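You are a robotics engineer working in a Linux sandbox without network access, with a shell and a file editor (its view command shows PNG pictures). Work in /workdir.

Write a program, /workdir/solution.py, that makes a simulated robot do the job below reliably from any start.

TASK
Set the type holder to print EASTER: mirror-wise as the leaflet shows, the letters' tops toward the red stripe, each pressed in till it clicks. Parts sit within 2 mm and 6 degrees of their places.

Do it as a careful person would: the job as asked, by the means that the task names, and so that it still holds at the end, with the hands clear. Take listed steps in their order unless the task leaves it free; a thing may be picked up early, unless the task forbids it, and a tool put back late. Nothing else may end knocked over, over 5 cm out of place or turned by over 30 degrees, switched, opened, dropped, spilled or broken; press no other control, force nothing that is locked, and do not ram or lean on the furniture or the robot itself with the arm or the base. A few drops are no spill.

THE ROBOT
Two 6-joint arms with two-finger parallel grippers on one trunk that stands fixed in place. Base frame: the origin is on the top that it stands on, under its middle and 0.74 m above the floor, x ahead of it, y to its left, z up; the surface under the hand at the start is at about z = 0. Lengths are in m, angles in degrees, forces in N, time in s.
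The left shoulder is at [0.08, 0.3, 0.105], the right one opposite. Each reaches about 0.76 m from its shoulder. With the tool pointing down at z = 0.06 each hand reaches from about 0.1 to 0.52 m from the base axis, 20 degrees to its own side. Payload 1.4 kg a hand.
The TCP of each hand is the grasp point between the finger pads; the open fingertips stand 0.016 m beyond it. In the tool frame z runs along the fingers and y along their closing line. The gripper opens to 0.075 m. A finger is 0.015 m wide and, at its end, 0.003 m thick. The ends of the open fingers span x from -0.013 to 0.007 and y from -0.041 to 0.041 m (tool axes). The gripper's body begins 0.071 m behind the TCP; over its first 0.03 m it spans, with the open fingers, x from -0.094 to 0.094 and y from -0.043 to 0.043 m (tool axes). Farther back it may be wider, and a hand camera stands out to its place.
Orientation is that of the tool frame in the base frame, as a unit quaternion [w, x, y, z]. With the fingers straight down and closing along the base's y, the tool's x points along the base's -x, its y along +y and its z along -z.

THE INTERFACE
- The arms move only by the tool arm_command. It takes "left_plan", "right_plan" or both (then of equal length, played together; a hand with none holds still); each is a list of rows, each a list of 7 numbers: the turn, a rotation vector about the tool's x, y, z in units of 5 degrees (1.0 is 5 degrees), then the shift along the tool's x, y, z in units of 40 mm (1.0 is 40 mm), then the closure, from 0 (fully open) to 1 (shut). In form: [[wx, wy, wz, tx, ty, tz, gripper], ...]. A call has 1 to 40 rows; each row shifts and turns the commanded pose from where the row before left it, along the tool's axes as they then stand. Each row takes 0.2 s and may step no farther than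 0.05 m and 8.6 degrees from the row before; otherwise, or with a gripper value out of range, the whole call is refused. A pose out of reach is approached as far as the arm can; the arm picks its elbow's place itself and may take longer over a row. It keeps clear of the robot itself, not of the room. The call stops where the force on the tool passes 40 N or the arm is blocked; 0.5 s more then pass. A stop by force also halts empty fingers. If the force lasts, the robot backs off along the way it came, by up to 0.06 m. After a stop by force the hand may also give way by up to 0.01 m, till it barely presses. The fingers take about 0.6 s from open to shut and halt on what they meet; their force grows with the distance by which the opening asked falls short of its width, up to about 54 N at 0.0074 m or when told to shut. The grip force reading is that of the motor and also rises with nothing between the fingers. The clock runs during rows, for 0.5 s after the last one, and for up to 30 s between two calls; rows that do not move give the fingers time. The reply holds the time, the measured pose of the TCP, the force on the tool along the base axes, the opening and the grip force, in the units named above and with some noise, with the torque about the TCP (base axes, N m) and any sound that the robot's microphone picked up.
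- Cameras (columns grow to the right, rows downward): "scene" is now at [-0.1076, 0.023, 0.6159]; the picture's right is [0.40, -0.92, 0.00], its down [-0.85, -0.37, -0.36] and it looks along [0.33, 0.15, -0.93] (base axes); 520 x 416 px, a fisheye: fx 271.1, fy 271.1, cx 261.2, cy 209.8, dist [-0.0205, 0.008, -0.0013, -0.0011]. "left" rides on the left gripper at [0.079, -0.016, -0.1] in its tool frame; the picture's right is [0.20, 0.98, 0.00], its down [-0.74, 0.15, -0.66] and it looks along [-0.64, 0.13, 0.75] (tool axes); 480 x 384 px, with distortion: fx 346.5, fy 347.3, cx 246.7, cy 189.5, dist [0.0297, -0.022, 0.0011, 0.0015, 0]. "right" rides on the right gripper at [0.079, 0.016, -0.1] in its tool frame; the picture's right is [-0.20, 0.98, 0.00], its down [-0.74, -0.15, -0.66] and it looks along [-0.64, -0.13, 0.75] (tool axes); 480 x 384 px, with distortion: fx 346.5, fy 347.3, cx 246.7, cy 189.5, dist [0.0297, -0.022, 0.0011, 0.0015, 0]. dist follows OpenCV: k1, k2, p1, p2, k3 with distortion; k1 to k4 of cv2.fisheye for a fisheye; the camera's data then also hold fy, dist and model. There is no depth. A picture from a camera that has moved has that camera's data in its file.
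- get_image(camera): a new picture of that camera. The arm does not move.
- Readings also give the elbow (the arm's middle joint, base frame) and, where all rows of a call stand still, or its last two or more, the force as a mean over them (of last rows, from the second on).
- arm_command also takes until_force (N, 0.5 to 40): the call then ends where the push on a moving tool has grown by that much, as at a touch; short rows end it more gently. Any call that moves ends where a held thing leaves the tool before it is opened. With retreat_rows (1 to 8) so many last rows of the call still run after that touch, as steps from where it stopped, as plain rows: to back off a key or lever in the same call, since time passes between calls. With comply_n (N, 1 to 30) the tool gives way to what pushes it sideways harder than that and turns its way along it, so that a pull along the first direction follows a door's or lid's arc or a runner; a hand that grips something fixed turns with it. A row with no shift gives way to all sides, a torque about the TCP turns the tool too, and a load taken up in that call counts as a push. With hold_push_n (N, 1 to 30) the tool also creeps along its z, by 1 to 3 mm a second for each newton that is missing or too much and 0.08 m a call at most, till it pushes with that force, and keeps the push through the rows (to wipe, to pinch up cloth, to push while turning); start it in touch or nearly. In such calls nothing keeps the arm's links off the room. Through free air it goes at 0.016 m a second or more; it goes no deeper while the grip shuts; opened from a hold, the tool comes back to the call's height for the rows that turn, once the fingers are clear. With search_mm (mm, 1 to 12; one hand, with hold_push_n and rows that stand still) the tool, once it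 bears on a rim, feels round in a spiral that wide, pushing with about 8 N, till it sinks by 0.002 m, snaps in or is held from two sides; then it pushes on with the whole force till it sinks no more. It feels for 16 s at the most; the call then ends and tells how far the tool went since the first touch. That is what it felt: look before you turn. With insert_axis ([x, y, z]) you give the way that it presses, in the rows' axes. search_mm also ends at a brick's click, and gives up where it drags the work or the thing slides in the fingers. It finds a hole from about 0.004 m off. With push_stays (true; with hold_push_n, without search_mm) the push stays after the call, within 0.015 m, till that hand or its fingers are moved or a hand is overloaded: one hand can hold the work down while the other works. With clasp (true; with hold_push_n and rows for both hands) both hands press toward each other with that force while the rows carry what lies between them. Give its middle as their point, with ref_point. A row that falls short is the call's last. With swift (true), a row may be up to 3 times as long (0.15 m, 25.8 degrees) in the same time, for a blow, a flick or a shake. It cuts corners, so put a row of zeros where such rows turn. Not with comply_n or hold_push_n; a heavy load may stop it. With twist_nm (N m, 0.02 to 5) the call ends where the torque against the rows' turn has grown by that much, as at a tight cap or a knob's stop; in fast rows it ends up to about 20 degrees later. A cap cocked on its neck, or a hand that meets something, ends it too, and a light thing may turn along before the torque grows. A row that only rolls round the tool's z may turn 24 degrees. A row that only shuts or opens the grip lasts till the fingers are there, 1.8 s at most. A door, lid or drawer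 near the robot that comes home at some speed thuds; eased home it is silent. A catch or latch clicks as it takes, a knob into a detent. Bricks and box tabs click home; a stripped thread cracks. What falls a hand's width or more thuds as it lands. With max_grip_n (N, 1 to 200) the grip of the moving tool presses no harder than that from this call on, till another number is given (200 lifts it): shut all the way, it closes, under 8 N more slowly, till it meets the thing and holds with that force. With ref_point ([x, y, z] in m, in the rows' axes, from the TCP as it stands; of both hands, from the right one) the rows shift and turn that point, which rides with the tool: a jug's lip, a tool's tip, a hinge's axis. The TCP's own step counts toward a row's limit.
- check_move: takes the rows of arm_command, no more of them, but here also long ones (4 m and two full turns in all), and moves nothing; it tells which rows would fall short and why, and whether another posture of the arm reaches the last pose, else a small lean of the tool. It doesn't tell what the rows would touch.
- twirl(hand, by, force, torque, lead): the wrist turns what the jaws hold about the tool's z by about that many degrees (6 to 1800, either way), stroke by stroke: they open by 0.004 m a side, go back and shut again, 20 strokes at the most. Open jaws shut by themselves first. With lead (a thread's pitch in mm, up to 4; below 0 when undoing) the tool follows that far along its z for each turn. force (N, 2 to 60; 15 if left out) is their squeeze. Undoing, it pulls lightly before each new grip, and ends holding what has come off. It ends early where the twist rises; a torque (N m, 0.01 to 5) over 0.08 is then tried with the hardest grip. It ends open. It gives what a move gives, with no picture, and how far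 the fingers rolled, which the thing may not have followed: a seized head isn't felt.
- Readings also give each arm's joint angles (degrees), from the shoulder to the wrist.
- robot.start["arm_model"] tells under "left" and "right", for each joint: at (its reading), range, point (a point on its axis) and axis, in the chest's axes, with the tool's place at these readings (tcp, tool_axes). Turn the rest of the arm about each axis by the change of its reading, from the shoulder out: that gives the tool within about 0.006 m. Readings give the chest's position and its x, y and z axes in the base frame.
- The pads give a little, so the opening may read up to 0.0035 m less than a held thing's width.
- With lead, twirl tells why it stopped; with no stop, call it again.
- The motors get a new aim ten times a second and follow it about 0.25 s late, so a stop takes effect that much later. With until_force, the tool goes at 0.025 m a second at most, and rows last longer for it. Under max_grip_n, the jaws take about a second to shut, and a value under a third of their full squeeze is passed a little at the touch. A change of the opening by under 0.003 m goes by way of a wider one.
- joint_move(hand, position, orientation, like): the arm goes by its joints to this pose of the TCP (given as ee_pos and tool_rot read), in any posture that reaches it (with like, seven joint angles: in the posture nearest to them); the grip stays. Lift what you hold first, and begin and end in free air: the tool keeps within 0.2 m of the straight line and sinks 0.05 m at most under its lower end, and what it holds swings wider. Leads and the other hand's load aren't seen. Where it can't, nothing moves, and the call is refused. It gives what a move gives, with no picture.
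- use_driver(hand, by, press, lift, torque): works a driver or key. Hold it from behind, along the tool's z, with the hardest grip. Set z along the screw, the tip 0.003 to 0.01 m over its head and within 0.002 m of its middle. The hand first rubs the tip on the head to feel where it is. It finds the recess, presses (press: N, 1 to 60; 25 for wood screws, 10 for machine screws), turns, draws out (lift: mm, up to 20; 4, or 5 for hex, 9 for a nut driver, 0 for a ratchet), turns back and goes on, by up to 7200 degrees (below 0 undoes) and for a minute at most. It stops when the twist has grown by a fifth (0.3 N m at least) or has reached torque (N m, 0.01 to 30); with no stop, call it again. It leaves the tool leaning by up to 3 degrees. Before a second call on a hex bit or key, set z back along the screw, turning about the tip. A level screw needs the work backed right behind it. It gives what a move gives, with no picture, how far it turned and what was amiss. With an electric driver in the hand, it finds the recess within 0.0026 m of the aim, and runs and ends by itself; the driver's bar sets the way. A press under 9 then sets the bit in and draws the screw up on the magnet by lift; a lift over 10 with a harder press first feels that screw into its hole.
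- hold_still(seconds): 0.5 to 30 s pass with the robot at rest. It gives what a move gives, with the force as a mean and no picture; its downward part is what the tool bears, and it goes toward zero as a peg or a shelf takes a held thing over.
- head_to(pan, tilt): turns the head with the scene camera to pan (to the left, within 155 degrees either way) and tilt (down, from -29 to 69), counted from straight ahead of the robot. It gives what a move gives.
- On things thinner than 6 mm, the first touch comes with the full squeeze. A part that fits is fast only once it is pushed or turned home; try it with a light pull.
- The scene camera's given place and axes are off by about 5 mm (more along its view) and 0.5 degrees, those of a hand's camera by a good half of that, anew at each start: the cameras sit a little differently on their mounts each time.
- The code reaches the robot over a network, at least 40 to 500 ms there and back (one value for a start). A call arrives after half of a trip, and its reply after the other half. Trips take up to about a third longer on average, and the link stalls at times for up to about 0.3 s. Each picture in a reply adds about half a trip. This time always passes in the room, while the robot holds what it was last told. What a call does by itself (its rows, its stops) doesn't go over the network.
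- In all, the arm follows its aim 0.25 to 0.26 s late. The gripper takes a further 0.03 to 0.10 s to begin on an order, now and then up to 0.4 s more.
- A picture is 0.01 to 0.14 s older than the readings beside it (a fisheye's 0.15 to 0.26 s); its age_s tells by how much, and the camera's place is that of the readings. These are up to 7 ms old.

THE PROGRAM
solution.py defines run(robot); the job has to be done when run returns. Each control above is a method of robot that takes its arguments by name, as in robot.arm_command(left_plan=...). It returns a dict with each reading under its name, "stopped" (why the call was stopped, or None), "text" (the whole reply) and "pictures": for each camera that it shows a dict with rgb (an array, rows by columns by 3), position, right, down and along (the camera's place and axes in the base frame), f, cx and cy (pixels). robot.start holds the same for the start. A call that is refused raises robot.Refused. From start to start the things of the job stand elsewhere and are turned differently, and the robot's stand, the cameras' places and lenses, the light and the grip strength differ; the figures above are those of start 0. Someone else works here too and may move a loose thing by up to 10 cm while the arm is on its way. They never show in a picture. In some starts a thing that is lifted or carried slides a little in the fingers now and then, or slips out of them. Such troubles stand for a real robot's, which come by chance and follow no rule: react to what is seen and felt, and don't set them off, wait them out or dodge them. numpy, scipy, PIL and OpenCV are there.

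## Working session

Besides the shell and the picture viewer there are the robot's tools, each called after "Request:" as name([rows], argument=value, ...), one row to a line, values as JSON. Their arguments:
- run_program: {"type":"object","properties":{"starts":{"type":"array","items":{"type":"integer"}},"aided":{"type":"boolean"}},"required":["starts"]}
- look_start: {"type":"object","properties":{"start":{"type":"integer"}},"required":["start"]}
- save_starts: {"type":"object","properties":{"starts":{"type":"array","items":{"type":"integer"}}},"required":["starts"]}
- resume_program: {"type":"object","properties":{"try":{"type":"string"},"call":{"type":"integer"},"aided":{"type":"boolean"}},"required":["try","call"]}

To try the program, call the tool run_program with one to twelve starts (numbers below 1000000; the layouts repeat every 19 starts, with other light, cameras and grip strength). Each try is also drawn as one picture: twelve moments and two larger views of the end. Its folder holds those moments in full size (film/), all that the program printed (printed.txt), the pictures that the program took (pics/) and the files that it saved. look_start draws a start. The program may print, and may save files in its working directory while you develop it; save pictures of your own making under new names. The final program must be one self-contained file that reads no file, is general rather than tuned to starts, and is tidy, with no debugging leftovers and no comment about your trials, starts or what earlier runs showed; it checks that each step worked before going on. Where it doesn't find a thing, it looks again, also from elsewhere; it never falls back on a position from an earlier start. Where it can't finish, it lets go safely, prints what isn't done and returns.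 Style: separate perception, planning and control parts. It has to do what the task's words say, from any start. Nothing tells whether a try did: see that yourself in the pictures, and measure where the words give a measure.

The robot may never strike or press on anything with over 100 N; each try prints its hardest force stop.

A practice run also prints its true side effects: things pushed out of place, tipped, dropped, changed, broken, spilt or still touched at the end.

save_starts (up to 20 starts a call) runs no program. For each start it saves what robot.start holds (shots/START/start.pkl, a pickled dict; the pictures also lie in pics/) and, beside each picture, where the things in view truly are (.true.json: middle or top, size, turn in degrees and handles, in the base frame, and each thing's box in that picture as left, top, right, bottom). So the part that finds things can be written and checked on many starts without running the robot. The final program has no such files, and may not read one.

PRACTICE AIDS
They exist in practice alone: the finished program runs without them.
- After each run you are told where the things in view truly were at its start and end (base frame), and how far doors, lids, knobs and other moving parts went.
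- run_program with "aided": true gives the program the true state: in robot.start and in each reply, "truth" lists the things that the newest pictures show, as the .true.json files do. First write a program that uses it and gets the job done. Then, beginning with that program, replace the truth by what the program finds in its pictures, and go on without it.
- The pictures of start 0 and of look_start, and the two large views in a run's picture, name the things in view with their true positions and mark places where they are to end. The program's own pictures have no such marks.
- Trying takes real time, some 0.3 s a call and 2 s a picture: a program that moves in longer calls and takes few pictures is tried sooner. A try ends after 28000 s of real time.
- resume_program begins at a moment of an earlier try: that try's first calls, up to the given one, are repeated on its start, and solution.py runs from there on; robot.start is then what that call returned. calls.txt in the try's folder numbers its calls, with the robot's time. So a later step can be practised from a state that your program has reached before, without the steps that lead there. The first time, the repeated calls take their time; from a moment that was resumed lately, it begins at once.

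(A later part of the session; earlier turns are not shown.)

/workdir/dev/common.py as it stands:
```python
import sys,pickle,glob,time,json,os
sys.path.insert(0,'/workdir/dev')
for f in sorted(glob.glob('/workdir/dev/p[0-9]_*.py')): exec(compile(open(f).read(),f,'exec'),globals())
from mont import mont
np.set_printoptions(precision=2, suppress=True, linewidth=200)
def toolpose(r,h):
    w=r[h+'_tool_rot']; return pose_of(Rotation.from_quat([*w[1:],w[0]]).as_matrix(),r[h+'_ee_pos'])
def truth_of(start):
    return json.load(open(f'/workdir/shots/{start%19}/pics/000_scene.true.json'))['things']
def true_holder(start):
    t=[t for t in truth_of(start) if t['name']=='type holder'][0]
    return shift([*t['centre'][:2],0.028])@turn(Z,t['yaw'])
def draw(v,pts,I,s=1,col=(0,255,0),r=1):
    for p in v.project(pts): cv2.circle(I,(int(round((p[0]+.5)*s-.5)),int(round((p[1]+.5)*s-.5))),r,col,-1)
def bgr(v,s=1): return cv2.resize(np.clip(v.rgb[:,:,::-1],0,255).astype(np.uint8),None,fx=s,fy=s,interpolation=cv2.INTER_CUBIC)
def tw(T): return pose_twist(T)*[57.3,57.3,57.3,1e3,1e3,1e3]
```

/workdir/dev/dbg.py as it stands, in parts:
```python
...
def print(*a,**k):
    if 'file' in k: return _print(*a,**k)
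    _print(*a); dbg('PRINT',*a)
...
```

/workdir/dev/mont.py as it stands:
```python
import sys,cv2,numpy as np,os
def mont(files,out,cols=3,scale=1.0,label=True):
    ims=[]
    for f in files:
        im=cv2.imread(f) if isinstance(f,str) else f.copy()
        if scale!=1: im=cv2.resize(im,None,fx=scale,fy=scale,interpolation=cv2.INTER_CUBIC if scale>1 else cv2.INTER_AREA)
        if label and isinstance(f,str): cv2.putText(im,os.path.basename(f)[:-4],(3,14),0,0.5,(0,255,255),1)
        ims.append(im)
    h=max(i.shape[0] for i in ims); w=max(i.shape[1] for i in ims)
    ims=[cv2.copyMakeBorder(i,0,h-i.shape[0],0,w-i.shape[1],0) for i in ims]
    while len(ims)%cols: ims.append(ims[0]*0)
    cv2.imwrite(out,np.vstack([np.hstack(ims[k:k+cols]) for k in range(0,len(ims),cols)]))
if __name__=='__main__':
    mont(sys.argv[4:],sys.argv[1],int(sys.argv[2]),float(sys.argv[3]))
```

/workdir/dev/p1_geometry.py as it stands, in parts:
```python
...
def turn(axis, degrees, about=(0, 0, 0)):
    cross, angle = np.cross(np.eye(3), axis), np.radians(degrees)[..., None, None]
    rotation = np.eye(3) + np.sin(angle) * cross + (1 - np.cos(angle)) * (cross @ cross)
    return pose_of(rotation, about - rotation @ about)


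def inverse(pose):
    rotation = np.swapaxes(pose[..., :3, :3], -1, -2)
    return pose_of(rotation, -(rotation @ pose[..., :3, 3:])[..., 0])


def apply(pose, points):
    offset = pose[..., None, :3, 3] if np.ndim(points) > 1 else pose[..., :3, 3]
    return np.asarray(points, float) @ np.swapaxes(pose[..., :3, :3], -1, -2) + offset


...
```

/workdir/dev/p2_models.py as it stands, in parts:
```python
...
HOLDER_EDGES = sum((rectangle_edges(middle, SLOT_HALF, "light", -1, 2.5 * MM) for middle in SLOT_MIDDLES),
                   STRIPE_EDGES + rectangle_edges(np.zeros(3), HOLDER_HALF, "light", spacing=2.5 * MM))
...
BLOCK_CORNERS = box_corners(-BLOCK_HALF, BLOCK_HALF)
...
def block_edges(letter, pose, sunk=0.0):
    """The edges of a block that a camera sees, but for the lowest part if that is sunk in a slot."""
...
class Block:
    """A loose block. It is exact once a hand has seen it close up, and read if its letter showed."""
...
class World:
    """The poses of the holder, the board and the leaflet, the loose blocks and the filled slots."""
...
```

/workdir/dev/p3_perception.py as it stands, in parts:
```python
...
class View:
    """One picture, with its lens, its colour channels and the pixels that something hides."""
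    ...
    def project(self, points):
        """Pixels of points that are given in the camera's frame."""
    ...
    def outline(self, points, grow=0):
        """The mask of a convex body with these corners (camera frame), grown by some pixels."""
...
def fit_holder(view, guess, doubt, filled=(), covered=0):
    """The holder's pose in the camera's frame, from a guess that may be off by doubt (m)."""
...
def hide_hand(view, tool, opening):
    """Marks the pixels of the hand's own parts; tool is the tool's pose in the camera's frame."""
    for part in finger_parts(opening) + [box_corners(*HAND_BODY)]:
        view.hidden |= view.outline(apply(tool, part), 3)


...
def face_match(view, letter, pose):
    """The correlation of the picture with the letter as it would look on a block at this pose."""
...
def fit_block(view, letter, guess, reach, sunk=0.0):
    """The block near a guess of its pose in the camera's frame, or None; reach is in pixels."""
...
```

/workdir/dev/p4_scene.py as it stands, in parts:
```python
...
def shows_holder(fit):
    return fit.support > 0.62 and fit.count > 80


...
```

```bash
cd /workdir; cat > dev/ov.py <<'EOF'
from common import *
def load(run): return pickle.load(open(glob.glob(f'/workdir/runs/{int(run):03d}_*/log.pkl')[0],'rb'))
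def entry(log,n): return [e for e in log if e['n']==n and e['side']!='truth'][0]
def world_of(e): return World(**{**e['world'],'blocks':[Block(**b) for b in e['world']['blocks']]})
def view_of(e):
    v=View(e['pic'],e['white']); hide_hand(v,e['tool'],e['opening']+0.002); return v
if __name__=='__main__':
    st,log=load(sys.argv[1]); ims=[]; s=3
    for n in map(int,sys.argv[2:]):
        e=entry(log,n); v=view_of(e); I=bgr(v,s); I[cv2.resize(cv2.morphologyEx(v.hidden,cv2.MORPH_GRADIENT,np.ones((2,2))),None,fx=s,fy=s,interpolation=0)>0]=(255,0,0)
        w=world_of(e); c=(240,190)
        if e['load']:
            l=e['load']['letter']; b=fit_block(v,l,e['load']['pose'],8); P=b.pose if b else e['load']['pose']
            print(n,l,b and (b.quality,face_match(v,l,P),face_match(v,l,P@turn(Z,180))),tw(inverse(e['tool'])@P))
            draw(v,apply(P,block_edges(l,P).points),I,s); c=v.project(P[:3,3])
            f=fit_holder(v,inverse(e['camera'])@w.holder,0.006,w.filled,v.outline(apply(P,BLOCK_CORNERS),4)); print('  holder',f.support,f.count)
            if shows_holder(f): draw(v,apply(f.pose,HOLDER_EDGES.points),I,s,(0,255,255))
        x,y=int(c[0]*s),int(c[1]*s); ims.append(I[max(0,y-230):y+230,max(0,x-230):x+230])
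    mont(ims,'/workdir/view/m.png',3)
EOF
python3 dev/ov.py 9 33 56 58 66 87 114
```

```text
33 E (np.float64(0.8884145361467182), np.float64(0.5614914592236413), np.float64(0.4338968155500557)) [ 127.22 -126.22    0.33   -0.52   -0.18   14.81]
  holder 0.0 0
56 E (np.float64(0.9187266660245004), np.float64(0.5370698612907726), np.float64(0.4175117537308161)) [-126.95  126.79    0.5     1.3    -0.22   14.64]
  holder 0.9901960784313726 303
58 E (np.float64(0.9690742695812883), np.float64(0.5696659855576196), np.float64(0.4289532395098026)) [-126.96  126.65    0.78    1.2    -0.29   14.77]
  holder 0.9863945578231292 290
66 E (np.float64(0.920206818444264), np.float64(0.556301493000477), np.float64(0.42423690002090353)) [-127.14  126.72    0.68    1.29   -0.23   14.67]
  holder 0.9935691318327974 309
87 E (np.float64(0.8814497993452112), np.float64(0.5293787934280514), np.float64(0.4119110737075147)) [-127.28  126.67    0.74    1.39   -0.19   14.5 ]
  holder 0.9836065573770492 360
114 E (np.float64(0.9506506789800097), np.float64(0.5630767144829683), np.float64(0.42561295289103573)) [-127.23  126.83    0.64    1.35   -0.22   14.56]
  holder 0.9933993399339934 301
```

View /workdir/view/m.png

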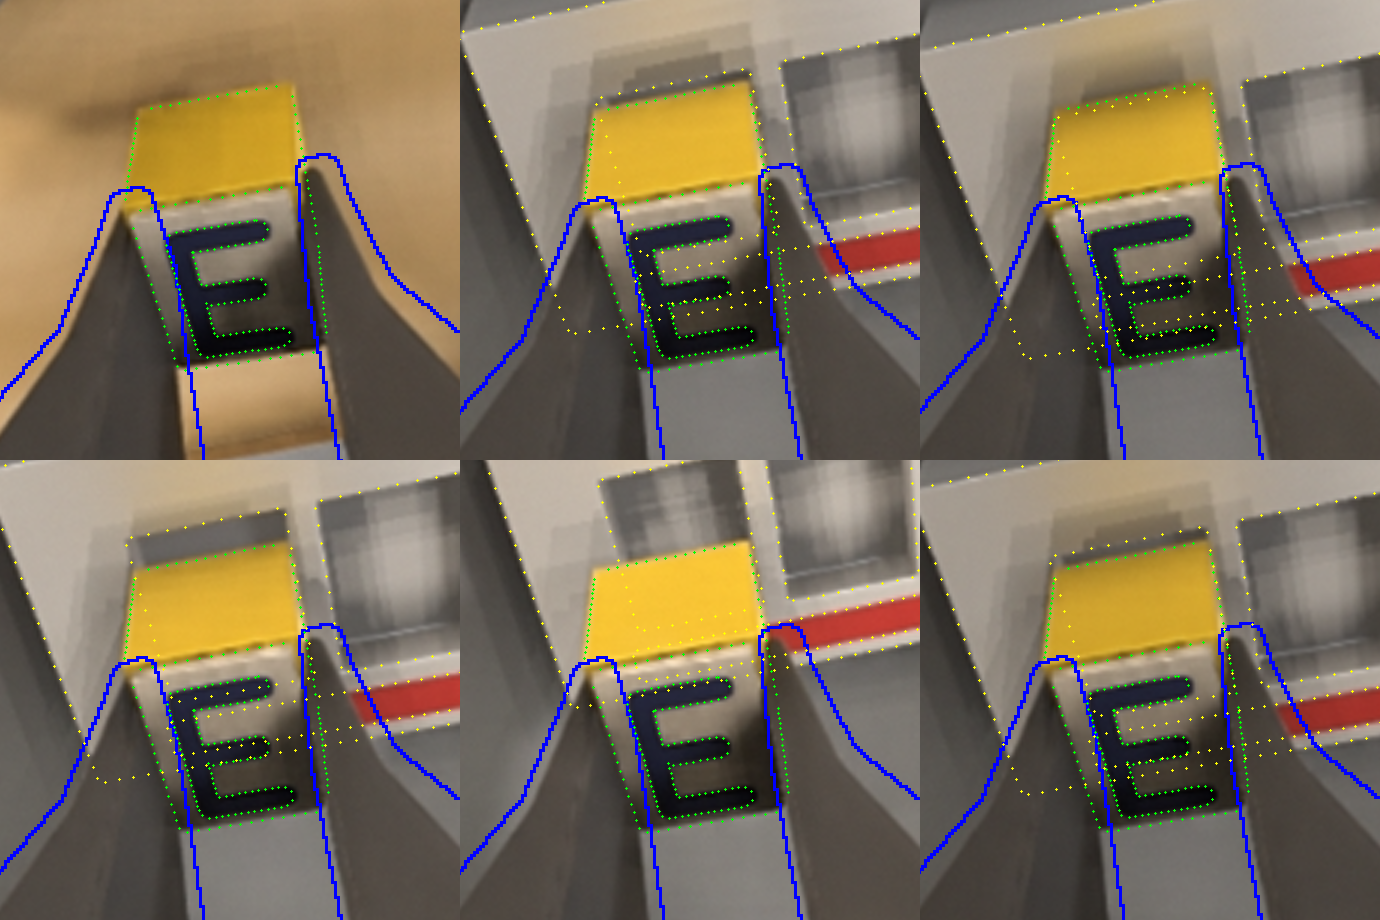

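```bash
cd /workdir; ls; ls dev; ls runs; wc -l dev/p*.py dev/dbg.py; cat dev/build.sh; cat dev/p1_geometry.py dev/p2_models.py
```

```text
dev
pics
runs
shots
solution.py
start0
view
build.sh
cal.pkl
cam0.py
common.py
dbg.py
e1.py
e2.py
e3.py
e4.py
e5.py
e6.py
lib0.py
lib1.py
lib2.py
m1.py
mont.py
old_p1.txt
ov.py
p1_geometry.py
p2_models.py
p3_perception.py
p4_scene.py
p5_arm.py
p6_plan.py
p7_control.py
scenes.pkl
t1.py
t10.py
t11.py
t12.py
t13.py
t14.py
t15.py
t2.py
t3.py
t4.py
t5.py
t6.py
t7.py
t8.py
t9.py
tri.py
002_start1
003_start1
004_start1
005_start0
005_start12
005_start6
005_start7
006_start18
007_start0
008_start0
009_start0
  139 dev/p1_geometry.py
  291 dev/p2_models.py
  389 dev/p3_perception.py
   70 dev/p4_scene.py
   71 dev/p5_arm.py
  198 dev/p6_plan.py
  429 dev/p7_control.py
   61 dev/dbg.py
 1648 total
cd /workdir; python3 - "$@" <<'PY'
import sys,glob
parts=[open(f).read().strip('\n') for f in sorted(glob.glob('dev/p[0-9]_*.py'))]+[open('dev/'+a+'.py').read() for a in sys.argv[1:]]
s='\n\n\n'.join(parts).replace('"""\n\n\nimport','"""\n\nimport')+'\n'
compile(s,'solution.py','exec'); open('solution.py','w').write(s)
PY
import functools
import itertools
from dataclasses import dataclass, field

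import cv2
import numpy as np
from scipy import ndimage
from scipy.optimize import least_squares
from scipy.spatial.transform import Rotation

# ======================================================================================
# Geometry. Poses are 4 x 4 matrices or arrays of them; lengths are in m, angles in degrees.
# ======================================================================================

MM = 0.001
X, Y, Z = np.eye(3)


def unit(vectors):
    vectors = np.asarray(vectors, float)
    return vectors / np.maximum(np.linalg.norm(vectors, axis=-1, keepdims=True), 1e-12)


def pose_of(rotation=np.eye(3), position=(0, 0, 0)):
    pose = np.zeros(np.broadcast_shapes(np.shape(rotation)[:-2], np.shape(position)[:-1]) + (4, 4))
    pose[..., :3, :3], pose[..., :3, 3], pose[..., 3, 3] = rotation, position, 1
    return pose


def shift(offset):
    return pose_of(position=offset)


def turn(axis, degrees, about=(0, 0, 0)):
    cross, angle = np.cross(np.eye(3), axis), np.radians(degrees)[..., None, None]
    rotation = np.eye(3) + np.sin(angle) * cross + (1 - np.cos(angle)) * (cross @ cross)
    return pose_of(rotation, about - rotation @ about)


def inverse(pose):
    rotation = np.swapaxes(pose[..., :3, :3], -1, -2)
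    return pose_of(rotation, -(rotation @ pose[..., :3, 3:])[..., 0])


def apply(pose, points):
    offset = pose[..., None, :3, 3] if np.ndim(points) > 1 else pose[..., :3, 3]
    return np.asarray(points, float) @ np.swapaxes(pose[..., :3, :3], -1, -2) + offset


def twist_pose(twist):
    """The pose for a rotation vector (radians) and a shift."""
    return pose_of(cv2.Rodrigues(np.array(twist[:3], float))[0], twist[3:6])


def pose_twist(pose):
    return np.concatenate([Rotation.from_matrix(pose[..., :3, :3]).as_rotvec(), pose[..., :3, 3]], -1)


def pose_gap(first, second):
    """Distance and angle between two poses."""
    twist = pose_twist(inverse(first) @ second)
    return np.linalg.norm(twist[..., 3:], axis=-1), np.degrees(np.linalg.norm(twist[..., :3], axis=-1))


def is_near(first, second, distance, angle):
    return bool(np.all(np.array(pose_gap(first, second)) < (distance, angle)))


def angle_about(axis, start, end):
    """The turn about axis that brings start nearest to end."""
    across = np.sum(start * end, -1) - np.sum(start * axis, -1) * np.sum(end * axis, -1)
    return np.degrees(np.arctan2(np.sum(np.cross(start, end) * axis, -1), across))


def wrap(degrees):
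    return (degrees + 180) % 360 - 180


def levelled(pose, height):
    """The pose stood upright at a height."""
    return shift([*pose[:2, 3], height]) @ turn(Z, angle_about(Z, X, pose[:3, 0]))


def box_corners(low, high):
    return np.array(list(itertools.product(*zip(low, high))), float)


def tool_pose(position, yaw, pitch=0.0):
    """Fingers down; the hand's camera looks toward yaw, and the more steeply with more pitch."""
    return shift(position) @ turn(Z, yaw) @ turn(Y, 180 + pitch)


class Kinematics:
    """One arm: a turntable, three parallel joints and a two-axis wrist."""

    def __init__(self, model, chest):
        moving = [i for i, axis in enumerate(model["axis"]) if np.any(axis)]
        self.at = np.array(model["at"])[moving]
        self.limits = np.array(model["range"])[moving]
        self.points = apply(chest, np.array(model["point"])[moving])
        self.axes = unit(np.array(model["axis"])[moving]) @ chest[:3, :3].T
        rotation = Rotation.from_matrix(np.array(model["tool_axes"]).T).as_matrix()
        self.tool = chest @ pose_of(rotation, model["tcp"])
        self.wrist = self.points[5] + self.axes[5] * ((self.points[4] - self.points[5]) @ self.axes[5])

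    def links(self, joints):
        """How far each link has moved from the model's posture."""
        angles = np.moveaxis(joints - self.at, -1, 0)
        return list(itertools.accumulate(map(turn, self.axes, angles, self.points), np.matmul))

    def forward(self, joints):
        return self.links(joints)[-1] @ self.tool

    def solve(self, tool):
        """The joint angles for a pose of the tool, elbow up; NaN where it is too far off."""
        points, axes, normal = self.points, self.axes, self.axes[1]
        motion = tool @ inverse(self.tool)
        swing = angle_about(axes[0], self.wrist - points[0], apply(motion, self.wrist) - points[0])
        motion = turn(axes[0], -swing, points[0]) @ motion
        roll_axis = motion[..., :3, :3] @ axes[5]
        pitch = angle_about(normal, axes[5], roll_axis)
        pitched = turn(normal, pitch)
        bend = angle_about(apply(pitched, axes[4]), apply(pitched, axes[5]), roll_axis)
        rest = turn(axes[4], -bend) @ inverse(pitched) @ motion
        roll = angle_about(axes[5], axes[4], rest[..., :3, :3] @ axes[4])

        span = apply(motion, self.wrist) + apply(pitched, points[3] - self.wrist) - points[1]
        upper, fore = points[2] - points[1], points[3] - points[2]
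        a, b, c = (np.linalg.norm(side, axis=-1) for side in (upper, fore, span))
        cosine = (c * c - a * a - b * b) / (2 * a * b)
        elbow = np.degrees(np.arccos(np.where(np.abs(cosine) < 1, cosine, np.nan)))
        elbow -= angle_about(normal, upper, fore)
        shoulder = angle_about(normal, upper + apply(turn(normal, elbow), fore), span)
        return wrap(self.at + np.stack([swing, shoulder, elbow, pitch - shoulder - elbow, bend, roll], -1))

    def margin(self, joints):
        """How many degrees the joint nearest to its end has left."""
        room = np.minimum(joints - self.limits[:, 0], self.limits[:, 1] - joints)
        return np.nan_to_num(room.min(-1), nan=-90.0)
# ======================================================================================
# The shapes of the things and of the hand.
# ======================================================================================


@dataclass
class Edges:
    """Points on an object's edges; cue names the picture channel that rises toward inward."""

    points: np.ndarray
    along: np.ndarray
    inward: np.ndarray
    cue: np.ndarray

    def __add__(self, other):
        return Edges(*(np.concatenate(pair) for pair in zip(vars(self).values(), vars(other).values())))

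    def __getitem__(self, chosen):
        return Edges(*(values[chosen] for values in vars(self).values()))


def line_edges(start, end, inward, cue, spacing=1.5 * MM, trim=1.0 * MM):
    start, end = np.asarray(start, float), np.asarray(end, float)
    length, along = np.linalg.norm(end - start), unit(end - start)
    steps = np.linspace(trim, length - trim, max(2, int(length / spacing)))
    count = (len(steps), 1)
    return Edges(start + steps[:, None] * along, np.tile(along, count), np.tile(inward, count),
                 np.full(len(steps), cue, "U8"))


def rectangle_edges(centre, half_size, cue, sign=1, spacing=1.5 * MM):
    """A level rectangle whose cue is higher inside (sign 1) or outside (sign -1)."""
    corners = centre + np.array([[1, 1, 0], [-1, 1, 0], [-1, -1, 0], [1, -1, 0]]) * [*half_size, 0]
    sides = [line_edges(a, b, sign * unit(centre - (a + b) / 2), cue, spacing)
             for a, b in zip(corners, np.roll(corners, -1, 0))]
    return sum(sides[1:], sides[0])


# The holder's frame: origin in the middle of its top, y toward the red stripe, z up.
WORD = "EASTER"
HOLDER_HALF = np.array([95, 28]) * MM
HOLDER_HEIGHT = 22 * MM
BOARD_THICKNESS = 6 * MM
BOARD_HALF = np.array([280, 120]) * MM
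HOLDER_TOP = BOARD_THICKNESS + HOLDER_HEIGHT
SLOT_HALF = np.array([11.4, 14.4]) * MM
SLOT_DEPTH = 8 * MM
STRIPE_MIDDLE = np.array([0, 21.6, 0.1]) * MM
STRIPE_HALF = np.array([81, 3.5]) * MM
# Type is set from right to left, so that its print reads from left to right.
SLOT_MIDDLES = np.array([[27 * MM * ((len(WORD) - 1) / 2 - i), 0, 0] for i in range(len(WORD))])

STRIPE_EDGES = rectangle_edges(STRIPE_MIDDLE, STRIPE_HALF, "red", spacing=2 * MM)
HOLDER_EDGES = sum((rectangle_edges(middle, SLOT_HALF, "light", -1, 2.5 * MM) for middle in SLOT_MIDDLES),
                   STRIPE_EDGES + rectangle_edges(np.zeros(3), HOLDER_HALF, "light", spacing=2.5 * MM))

BOARD_EDGES = (rectangle_edges(np.zeros(3), BOARD_HALF, "grey", spacing=8 * MM)
               + rectangle_edges(np.zeros(3), BOARD_HALF, "dark", spacing=16 * MM))

# The leaflet's frame: origin in the middle of its foot, y toward its back.
LEAFLET_SIZE = np.array([420, 297]) * MM
LEAFLET_LEAN = 63
LEAFLET_EDGES = sum((line_edges(start, end, inward, cue, spacing=8 * MM) for cue in ("grey", "light")
                     for start, end, inward in (((-0.21, 0, 0), (0.21, 0, 0), Y), ((-0.21, 0, 0), (-0.22, 0.07, 0), X),
                                                ((0.21, 0, 0), (0.22, 0.07, 0), -X))), BOARD_EDGES[:0])

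# A block's frame: origin in its middle, y toward the letter's top, z out of the letter's face.
BLOCK_HALF = np.array([11, 14, 13.5]) * MM
BODY_BOX = (-BLOCK_HALF, np.array([11, 14, 10.55]) * MM)
PAD_BOX = (np.array([-10, -13, 10.55]) * MM, np.array([10, 13, 12.85]) * MM)
GLYPH_TOP = 13.65 * MM
STROKE_RADIUS = 1.4 * MM
BODY_ROUNDING = 0.5 * MM
BLOCK_CORNERS = box_corners(-BLOCK_HALF, BLOCK_HALF)
ROUGH_BLOCK_HALF = np.array([22, 22, 15]) * MM
# The six ways to rest, upright first.
RESTING = [np.eye(4), turn(Y, 90), turn(Y, -90), turn(X, 90), turn(X, -90), turn(Y, 180)]
LEANING = [turn(axis, angle) @ rest for rest in RESTING for axis in (X, Y) for angle in (-28, 28)]
# Body colours as log(red / green) and log(green / blue). Y and P are spare letters.
BODY_CHROMA = {"E": (0.17, 0.90), "A": (0.42, -0.14), "S": (-0.35, -0.30), "T": (-0.50, 0.63),
               "R": (0.25, -0.43), "Y": (0.88, 0.05), "P": (0.57, 0.57)}
WOOD_CHROMA = np.array([0.22, 0.39])


def arc(centre, radii, start, end):
    angles = np.radians(np.linspace(start, end, 20))
    return [tuple(point) for point in centre + radii * np.c_[np.cos(angles), np.sin(angles)]]


# The middle lines of the mirrored letters, in mm.
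GLYPHS = {
    "E": [[(-5, 9), (5, 9), (5, -9), (-5, -9)], [(5, 0), (-3.3, 0)]],
    "A": [[(-6.5, -9), (0, 9), (6.5, -9)], [(-4.5, -3.5), (4.5, -3.5)]],
    "S": [arc((0, 4.5), (5.1, 4.5), 152, -90) + arc((0, -4.5), (5.1, 4.5), 90, 332)[1:]],
    "T": [[(-6.3, 9), (6.3, 9)], [(0, 9), (0, -9)]],
    "R": [[(5, -9), (5, 9)] + arc((-0.3, 4.2), (5.2, 4.8), 90, 270) + [(5, -0.6)], [(0, -0.6), (-6, -9)]],
    "Y": [[(-6, 9), (0, 0), (6, 9)], [(0, 0), (0, -9)]],
    "P": [[(5, -9), (5, 9)] + arc((-0.3, 4), (5.2, 5), 90, 270) + [(5, -1)]],
}
TURNABLE = "S"  # reads the same after half a turn


def stroke_offsets(letter, points):
    """The way from the nearest middle line of a letter to each point."""
    lines = [np.array(stroke) * MM for stroke in GLYPHS[letter]]
    starts = np.concatenate([line[:-1] for line in lines])
    runs = np.concatenate([np.diff(line, axis=0) for line in lines])
    offsets = points[:, None] - starts
    offsets = offsets - np.clip(np.sum(offsets * runs, 2) / np.sum(runs * runs, 1), 0, 1)[..., None] * runs
    return offsets[np.arange(len(points)), np.argmin(np.linalg.norm(offsets, axis=2), 1)]


def face_grid(step):
    xs, ys = (np.arange(step / 2 - half, half, step) for half in PAD_BOX[1][:2])
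    return np.stack(np.meshgrid(xs, ys), -1)


@functools.cache
def glyph_face(letter):
    """Points all over the letter's face, and which of them are on the letter."""
    points = face_grid(0.8 * MM).reshape(-1, 2)
    inked = np.linalg.norm(stroke_offsets(letter, points), axis=1) < STROKE_RADIUS
    return np.c_[points, np.full(len(points), GLYPH_TOP - 0.5 * MM)], inked


@functools.cache
def glyph_outline(letter):
    """Points on a letter's outline and their outward normals."""
    grid = face_grid(0.1 * MM)
    inked = np.linalg.norm(stroke_offsets(letter, grid.reshape(-1, 2)), axis=1) < STROKE_RADIUS
    contours = cv2.findContours(inked.reshape(grid.shape[:2]).astype(np.uint8), cv2.RETR_LIST,
                                cv2.CHAIN_APPROX_NONE)[0]
    columns, rows = np.concatenate([contour[::9, 0] for contour in contours]).T
    offsets = stroke_offsets(letter, grid[rows, columns])
    points = grid[rows, columns] - offsets + STROKE_RADIUS * unit(offsets)
    return np.pad(points, ((0, 0), (0, 1))), np.pad(unit(offsets), ((0, 0), (0, 1)))


def face_shown(pose):
    """The cosine of the angle under which a camera sees the letter of a block at this pose."""
    return unit(inverse(pose)[:3, 3] - GLYPH_TOP * Z)[2]


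def block_edges(letter, pose, sunk=0.0):
    """The edges of a block that a camera sees, but for the lowest part if that is sunk in a slot."""
    eye, sides = inverse(pose)[:3, 3], []
    middle, half = np.mean(BODY_BOX, 0), (BODY_BOX[1] - BODY_BOX[0]) / 2
    for along, first, second in ((X, Y, Z), (Y, X, Z), (Z, X, Y)):
        for a, b in itertools.product((first, -first), (second, -second)):
            point = middle + (a + b) * half
            faces = (eye - point) @ a > 0, (eye - point) @ b > 0
            if faces[0] != faces[1] and not (faces[1] and b[2] > 0):
                outward = unit(np.cross(along, eye - point))
                outward *= np.sign(outward @ (a + b))
                point = point + BODY_ROUNDING * (outward - a - b)
                sides.append(line_edges(point - along * half, point + along * half, -outward, letter, trim=2 * MM))
    if face_shown(pose) > 0.25:
        half = PAD_BOX[1]
        for outward, along in ((X, Y), (-X, Y), (Y, X), (-Y, X)):
            top, foot = (outward + Z) * half, outward * half + Z * PAD_BOX[0]
            facing = unit(eye - top) @ outward
            if facing > 0.15:
                sides.append(line_edges(foot - along * half, foot + along * half, outward, letter))
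            elif facing < 0:
                sides.append(line_edges(top - along * half, top + along * half, -outward, "light"))
        points, normals = glyph_outline(letter)
        heights = np.where(normals @ eye > 0, half[2], GLYPH_TOP)
        sides.append(Edges(points + heights[:, None] * Z, np.cross(normals, Z), -normals,
                           np.full(len(points), "dark", "U8")))
    edges = sum(sides[1:], sides[0])
    return edges[edges.points[:, 2] > sunk - BLOCK_HALF[2] - MM]


def half_height(pose):
    """How far a block at this pose reaches below its middle."""
    return np.abs(pose[..., 2, :3]) @ BLOCK_HALF


def seated_pose(holder, slot):
    return holder @ shift(SLOT_MIDDLES[slot] + (BLOCK_HALF[2] - SLOT_DEPTH) * Z)


# A finger as cross-sections (z, least x, most x, inner y, outer y), y counted from its pad.
FINGER_SECTIONS = np.array([[16, -6, 7, 0, 3], [8, -13, 7, 0, 4], [-11, -36, 7, 0, 7.5],
                            [-48, -85, 8, 3, 27], [-62, -90, 8, 5, 27]]) * MM
FINGER_TIP = FINGER_SECTIONS[0, 0]
FINGER_APEX = np.array([6.5, 1.7, 15.8]) * MM  # the point of a finger that its camera sees outermost
FULL_OPENING = 75 * MM
HAND_BODY = (np.array([-92, -70, -100]) * MM, np.array([10, 70, -62]) * MM)
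CAMERA_BODY = (np.array([-22, -22, -26]) * MM, np.array([22, 22, 0]) * MM)
WRIST_BODY = (np.array([-40, -35, -35]) * MM, np.array([115, 35, 90]) * MM)  # outward, sideways, up
# The robot's own fixed parts as boxes: the head's pole with its foot, and each arm's plate and turntable.
ROBOT_BOXES = [(shift([0, y, 0]) @ shift(x * X), np.array(half) * MM) for x, y, half in (
    (0, 0, (28, 28, 700)), (0, 0, (45, 45, 50)), (0.06, 0.3, (36, 100, 12)), (0.06, -0.3, (36, 100, 12)),
    (0.06, 0.3, (40, 40, 140)), (0.06, -0.3, (40, 40, 140)))]


def finger_parts(opening):
    """The corners of convex pieces that make up both fingers, in the tool's frame."""
    parts = []
    for side in (1, -1):
        rings = [[[x, side * (opening / 2 + y), z] for x in (back, front) for y in (inner, outer)]
                 for z, back, front, inner, outer in FINGER_SECTIONS]
        parts += [np.array(lower + upper) for lower, upper in zip(rings, rings[1:])]
    return parts



@functools.cache
def hand_points(opening):
    """Points all over the edges of the fingers and of the gripper's body, in the tool's frame."""
    heights = np.r_[np.linspace(16, -11, 7), np.linspace(-17, -62, 7)] * MM
    sections = [np.interp(-heights, -FINGER_SECTIONS[:, 0], column) for column in FINGER_SECTIONS.T]
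    fingers = [[x, side * (opening / 2 + y), z] for z, back, front, inner, outer in zip(*sections)
               for x in (back, front) for y in (inner, outer) for side in (1, -1)]
    return np.r_[fingers, box_grid(*HAND_BODY, (5, 6, 2))]


def box_grid(low, high, counts):
    return np.array(list(itertools.product(*map(np.linspace, low, high, counts))))


# ======================================================================================
# What is known of the table.
# ======================================================================================


@dataclass(eq=False)
class Block:
    """A loose block. It is exact once a hand has seen it close up, and read if its letter showed."""

    letter: str
    pose: np.ndarray
    exact: bool = False
    read: bool = False
    quality: float = 0.0

    @property
    def place(self):
        return self.pose[:3, 3]


@dataclass
class World:
    """The poses of the holder, the board and the leaflet, the loose blocks and the filled slots."""

    holder: np.ndarray = None
    board: np.ndarray = None
    leaflet: np.ndarray = None
    blocks: list = field(default_factory=list)
    filled: set = field(default_factory=set)

    def supports(self):
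        """The things on which a block may lie, as boxes: (pose of the middle, half size)."""
        boxes = [(shift(-Z), np.array([3, 3, 1]))]
        for top, half, height in ((self.board, BOARD_HALF, BOARD_THICKNESS), (self.holder, HOLDER_HALF, HOLDER_HEIGHT)):
            if top is not None:
                boxes.append((top @ shift(-height / 2 * Z), np.r_[half, height / 2]))
        return boxes + [(seated_pose(self.holder, slot), BLOCK_HALF) for slot in self.filled]

    def obstacles(self, without=None):
        boxes = self.supports()
        boxes += [(block.pose, BLOCK_HALF if block.exact else ROUGH_BLOCK_HALF)
                  for block in self.blocks if block is not without]
        if self.leaflet is not None:
            half = np.r_[LEAFLET_SIZE / 2, 50 * MM]
            boxes.append((self.leaflet @ turn(X, LEAFLET_LEAN) @ shift(half * [0, 1, -1]), half + 4 * MM))
        return boxes

    def floor_height(self, points):
        return np.max([np.all(np.abs(apply(inverse(pose), points))[..., :2] < half[:2], -1) * (pose[2, 3] + half[2])
                       for pose, half in self.supports()], 0)

    def note(self, block):
        """Puts a block that was seen in place of what was thought to lie there."""
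        self.forget(block.place, 20 * MM)
        self.blocks = [other for other in self.blocks if other.exact or other.letter != block.letter
                       or np.linalg.norm(other.place - block.place) > 35 * MM] + [block]

    def forget(self, place, radius):
        self.blocks = [block for block in self.blocks if np.linalg.norm((block.place - place)[:2]) > radius]


def clearances(boxes, points):
    """How far each cloud of points (the last two axes) keeps off each box."""
    points, gaps = np.swapaxes(points, -1, -2).astype(np.float32), []
    for pose, half in boxes:
        back = inverse(pose).astype(np.float32)
        outside = np.abs(back[:3, :3] @ points + back[:3, 3:]) - np.float32(half)[:, None]
        gaps.append(outside.max(-2).min(-1))
    return np.stack(gaps, -1)
```

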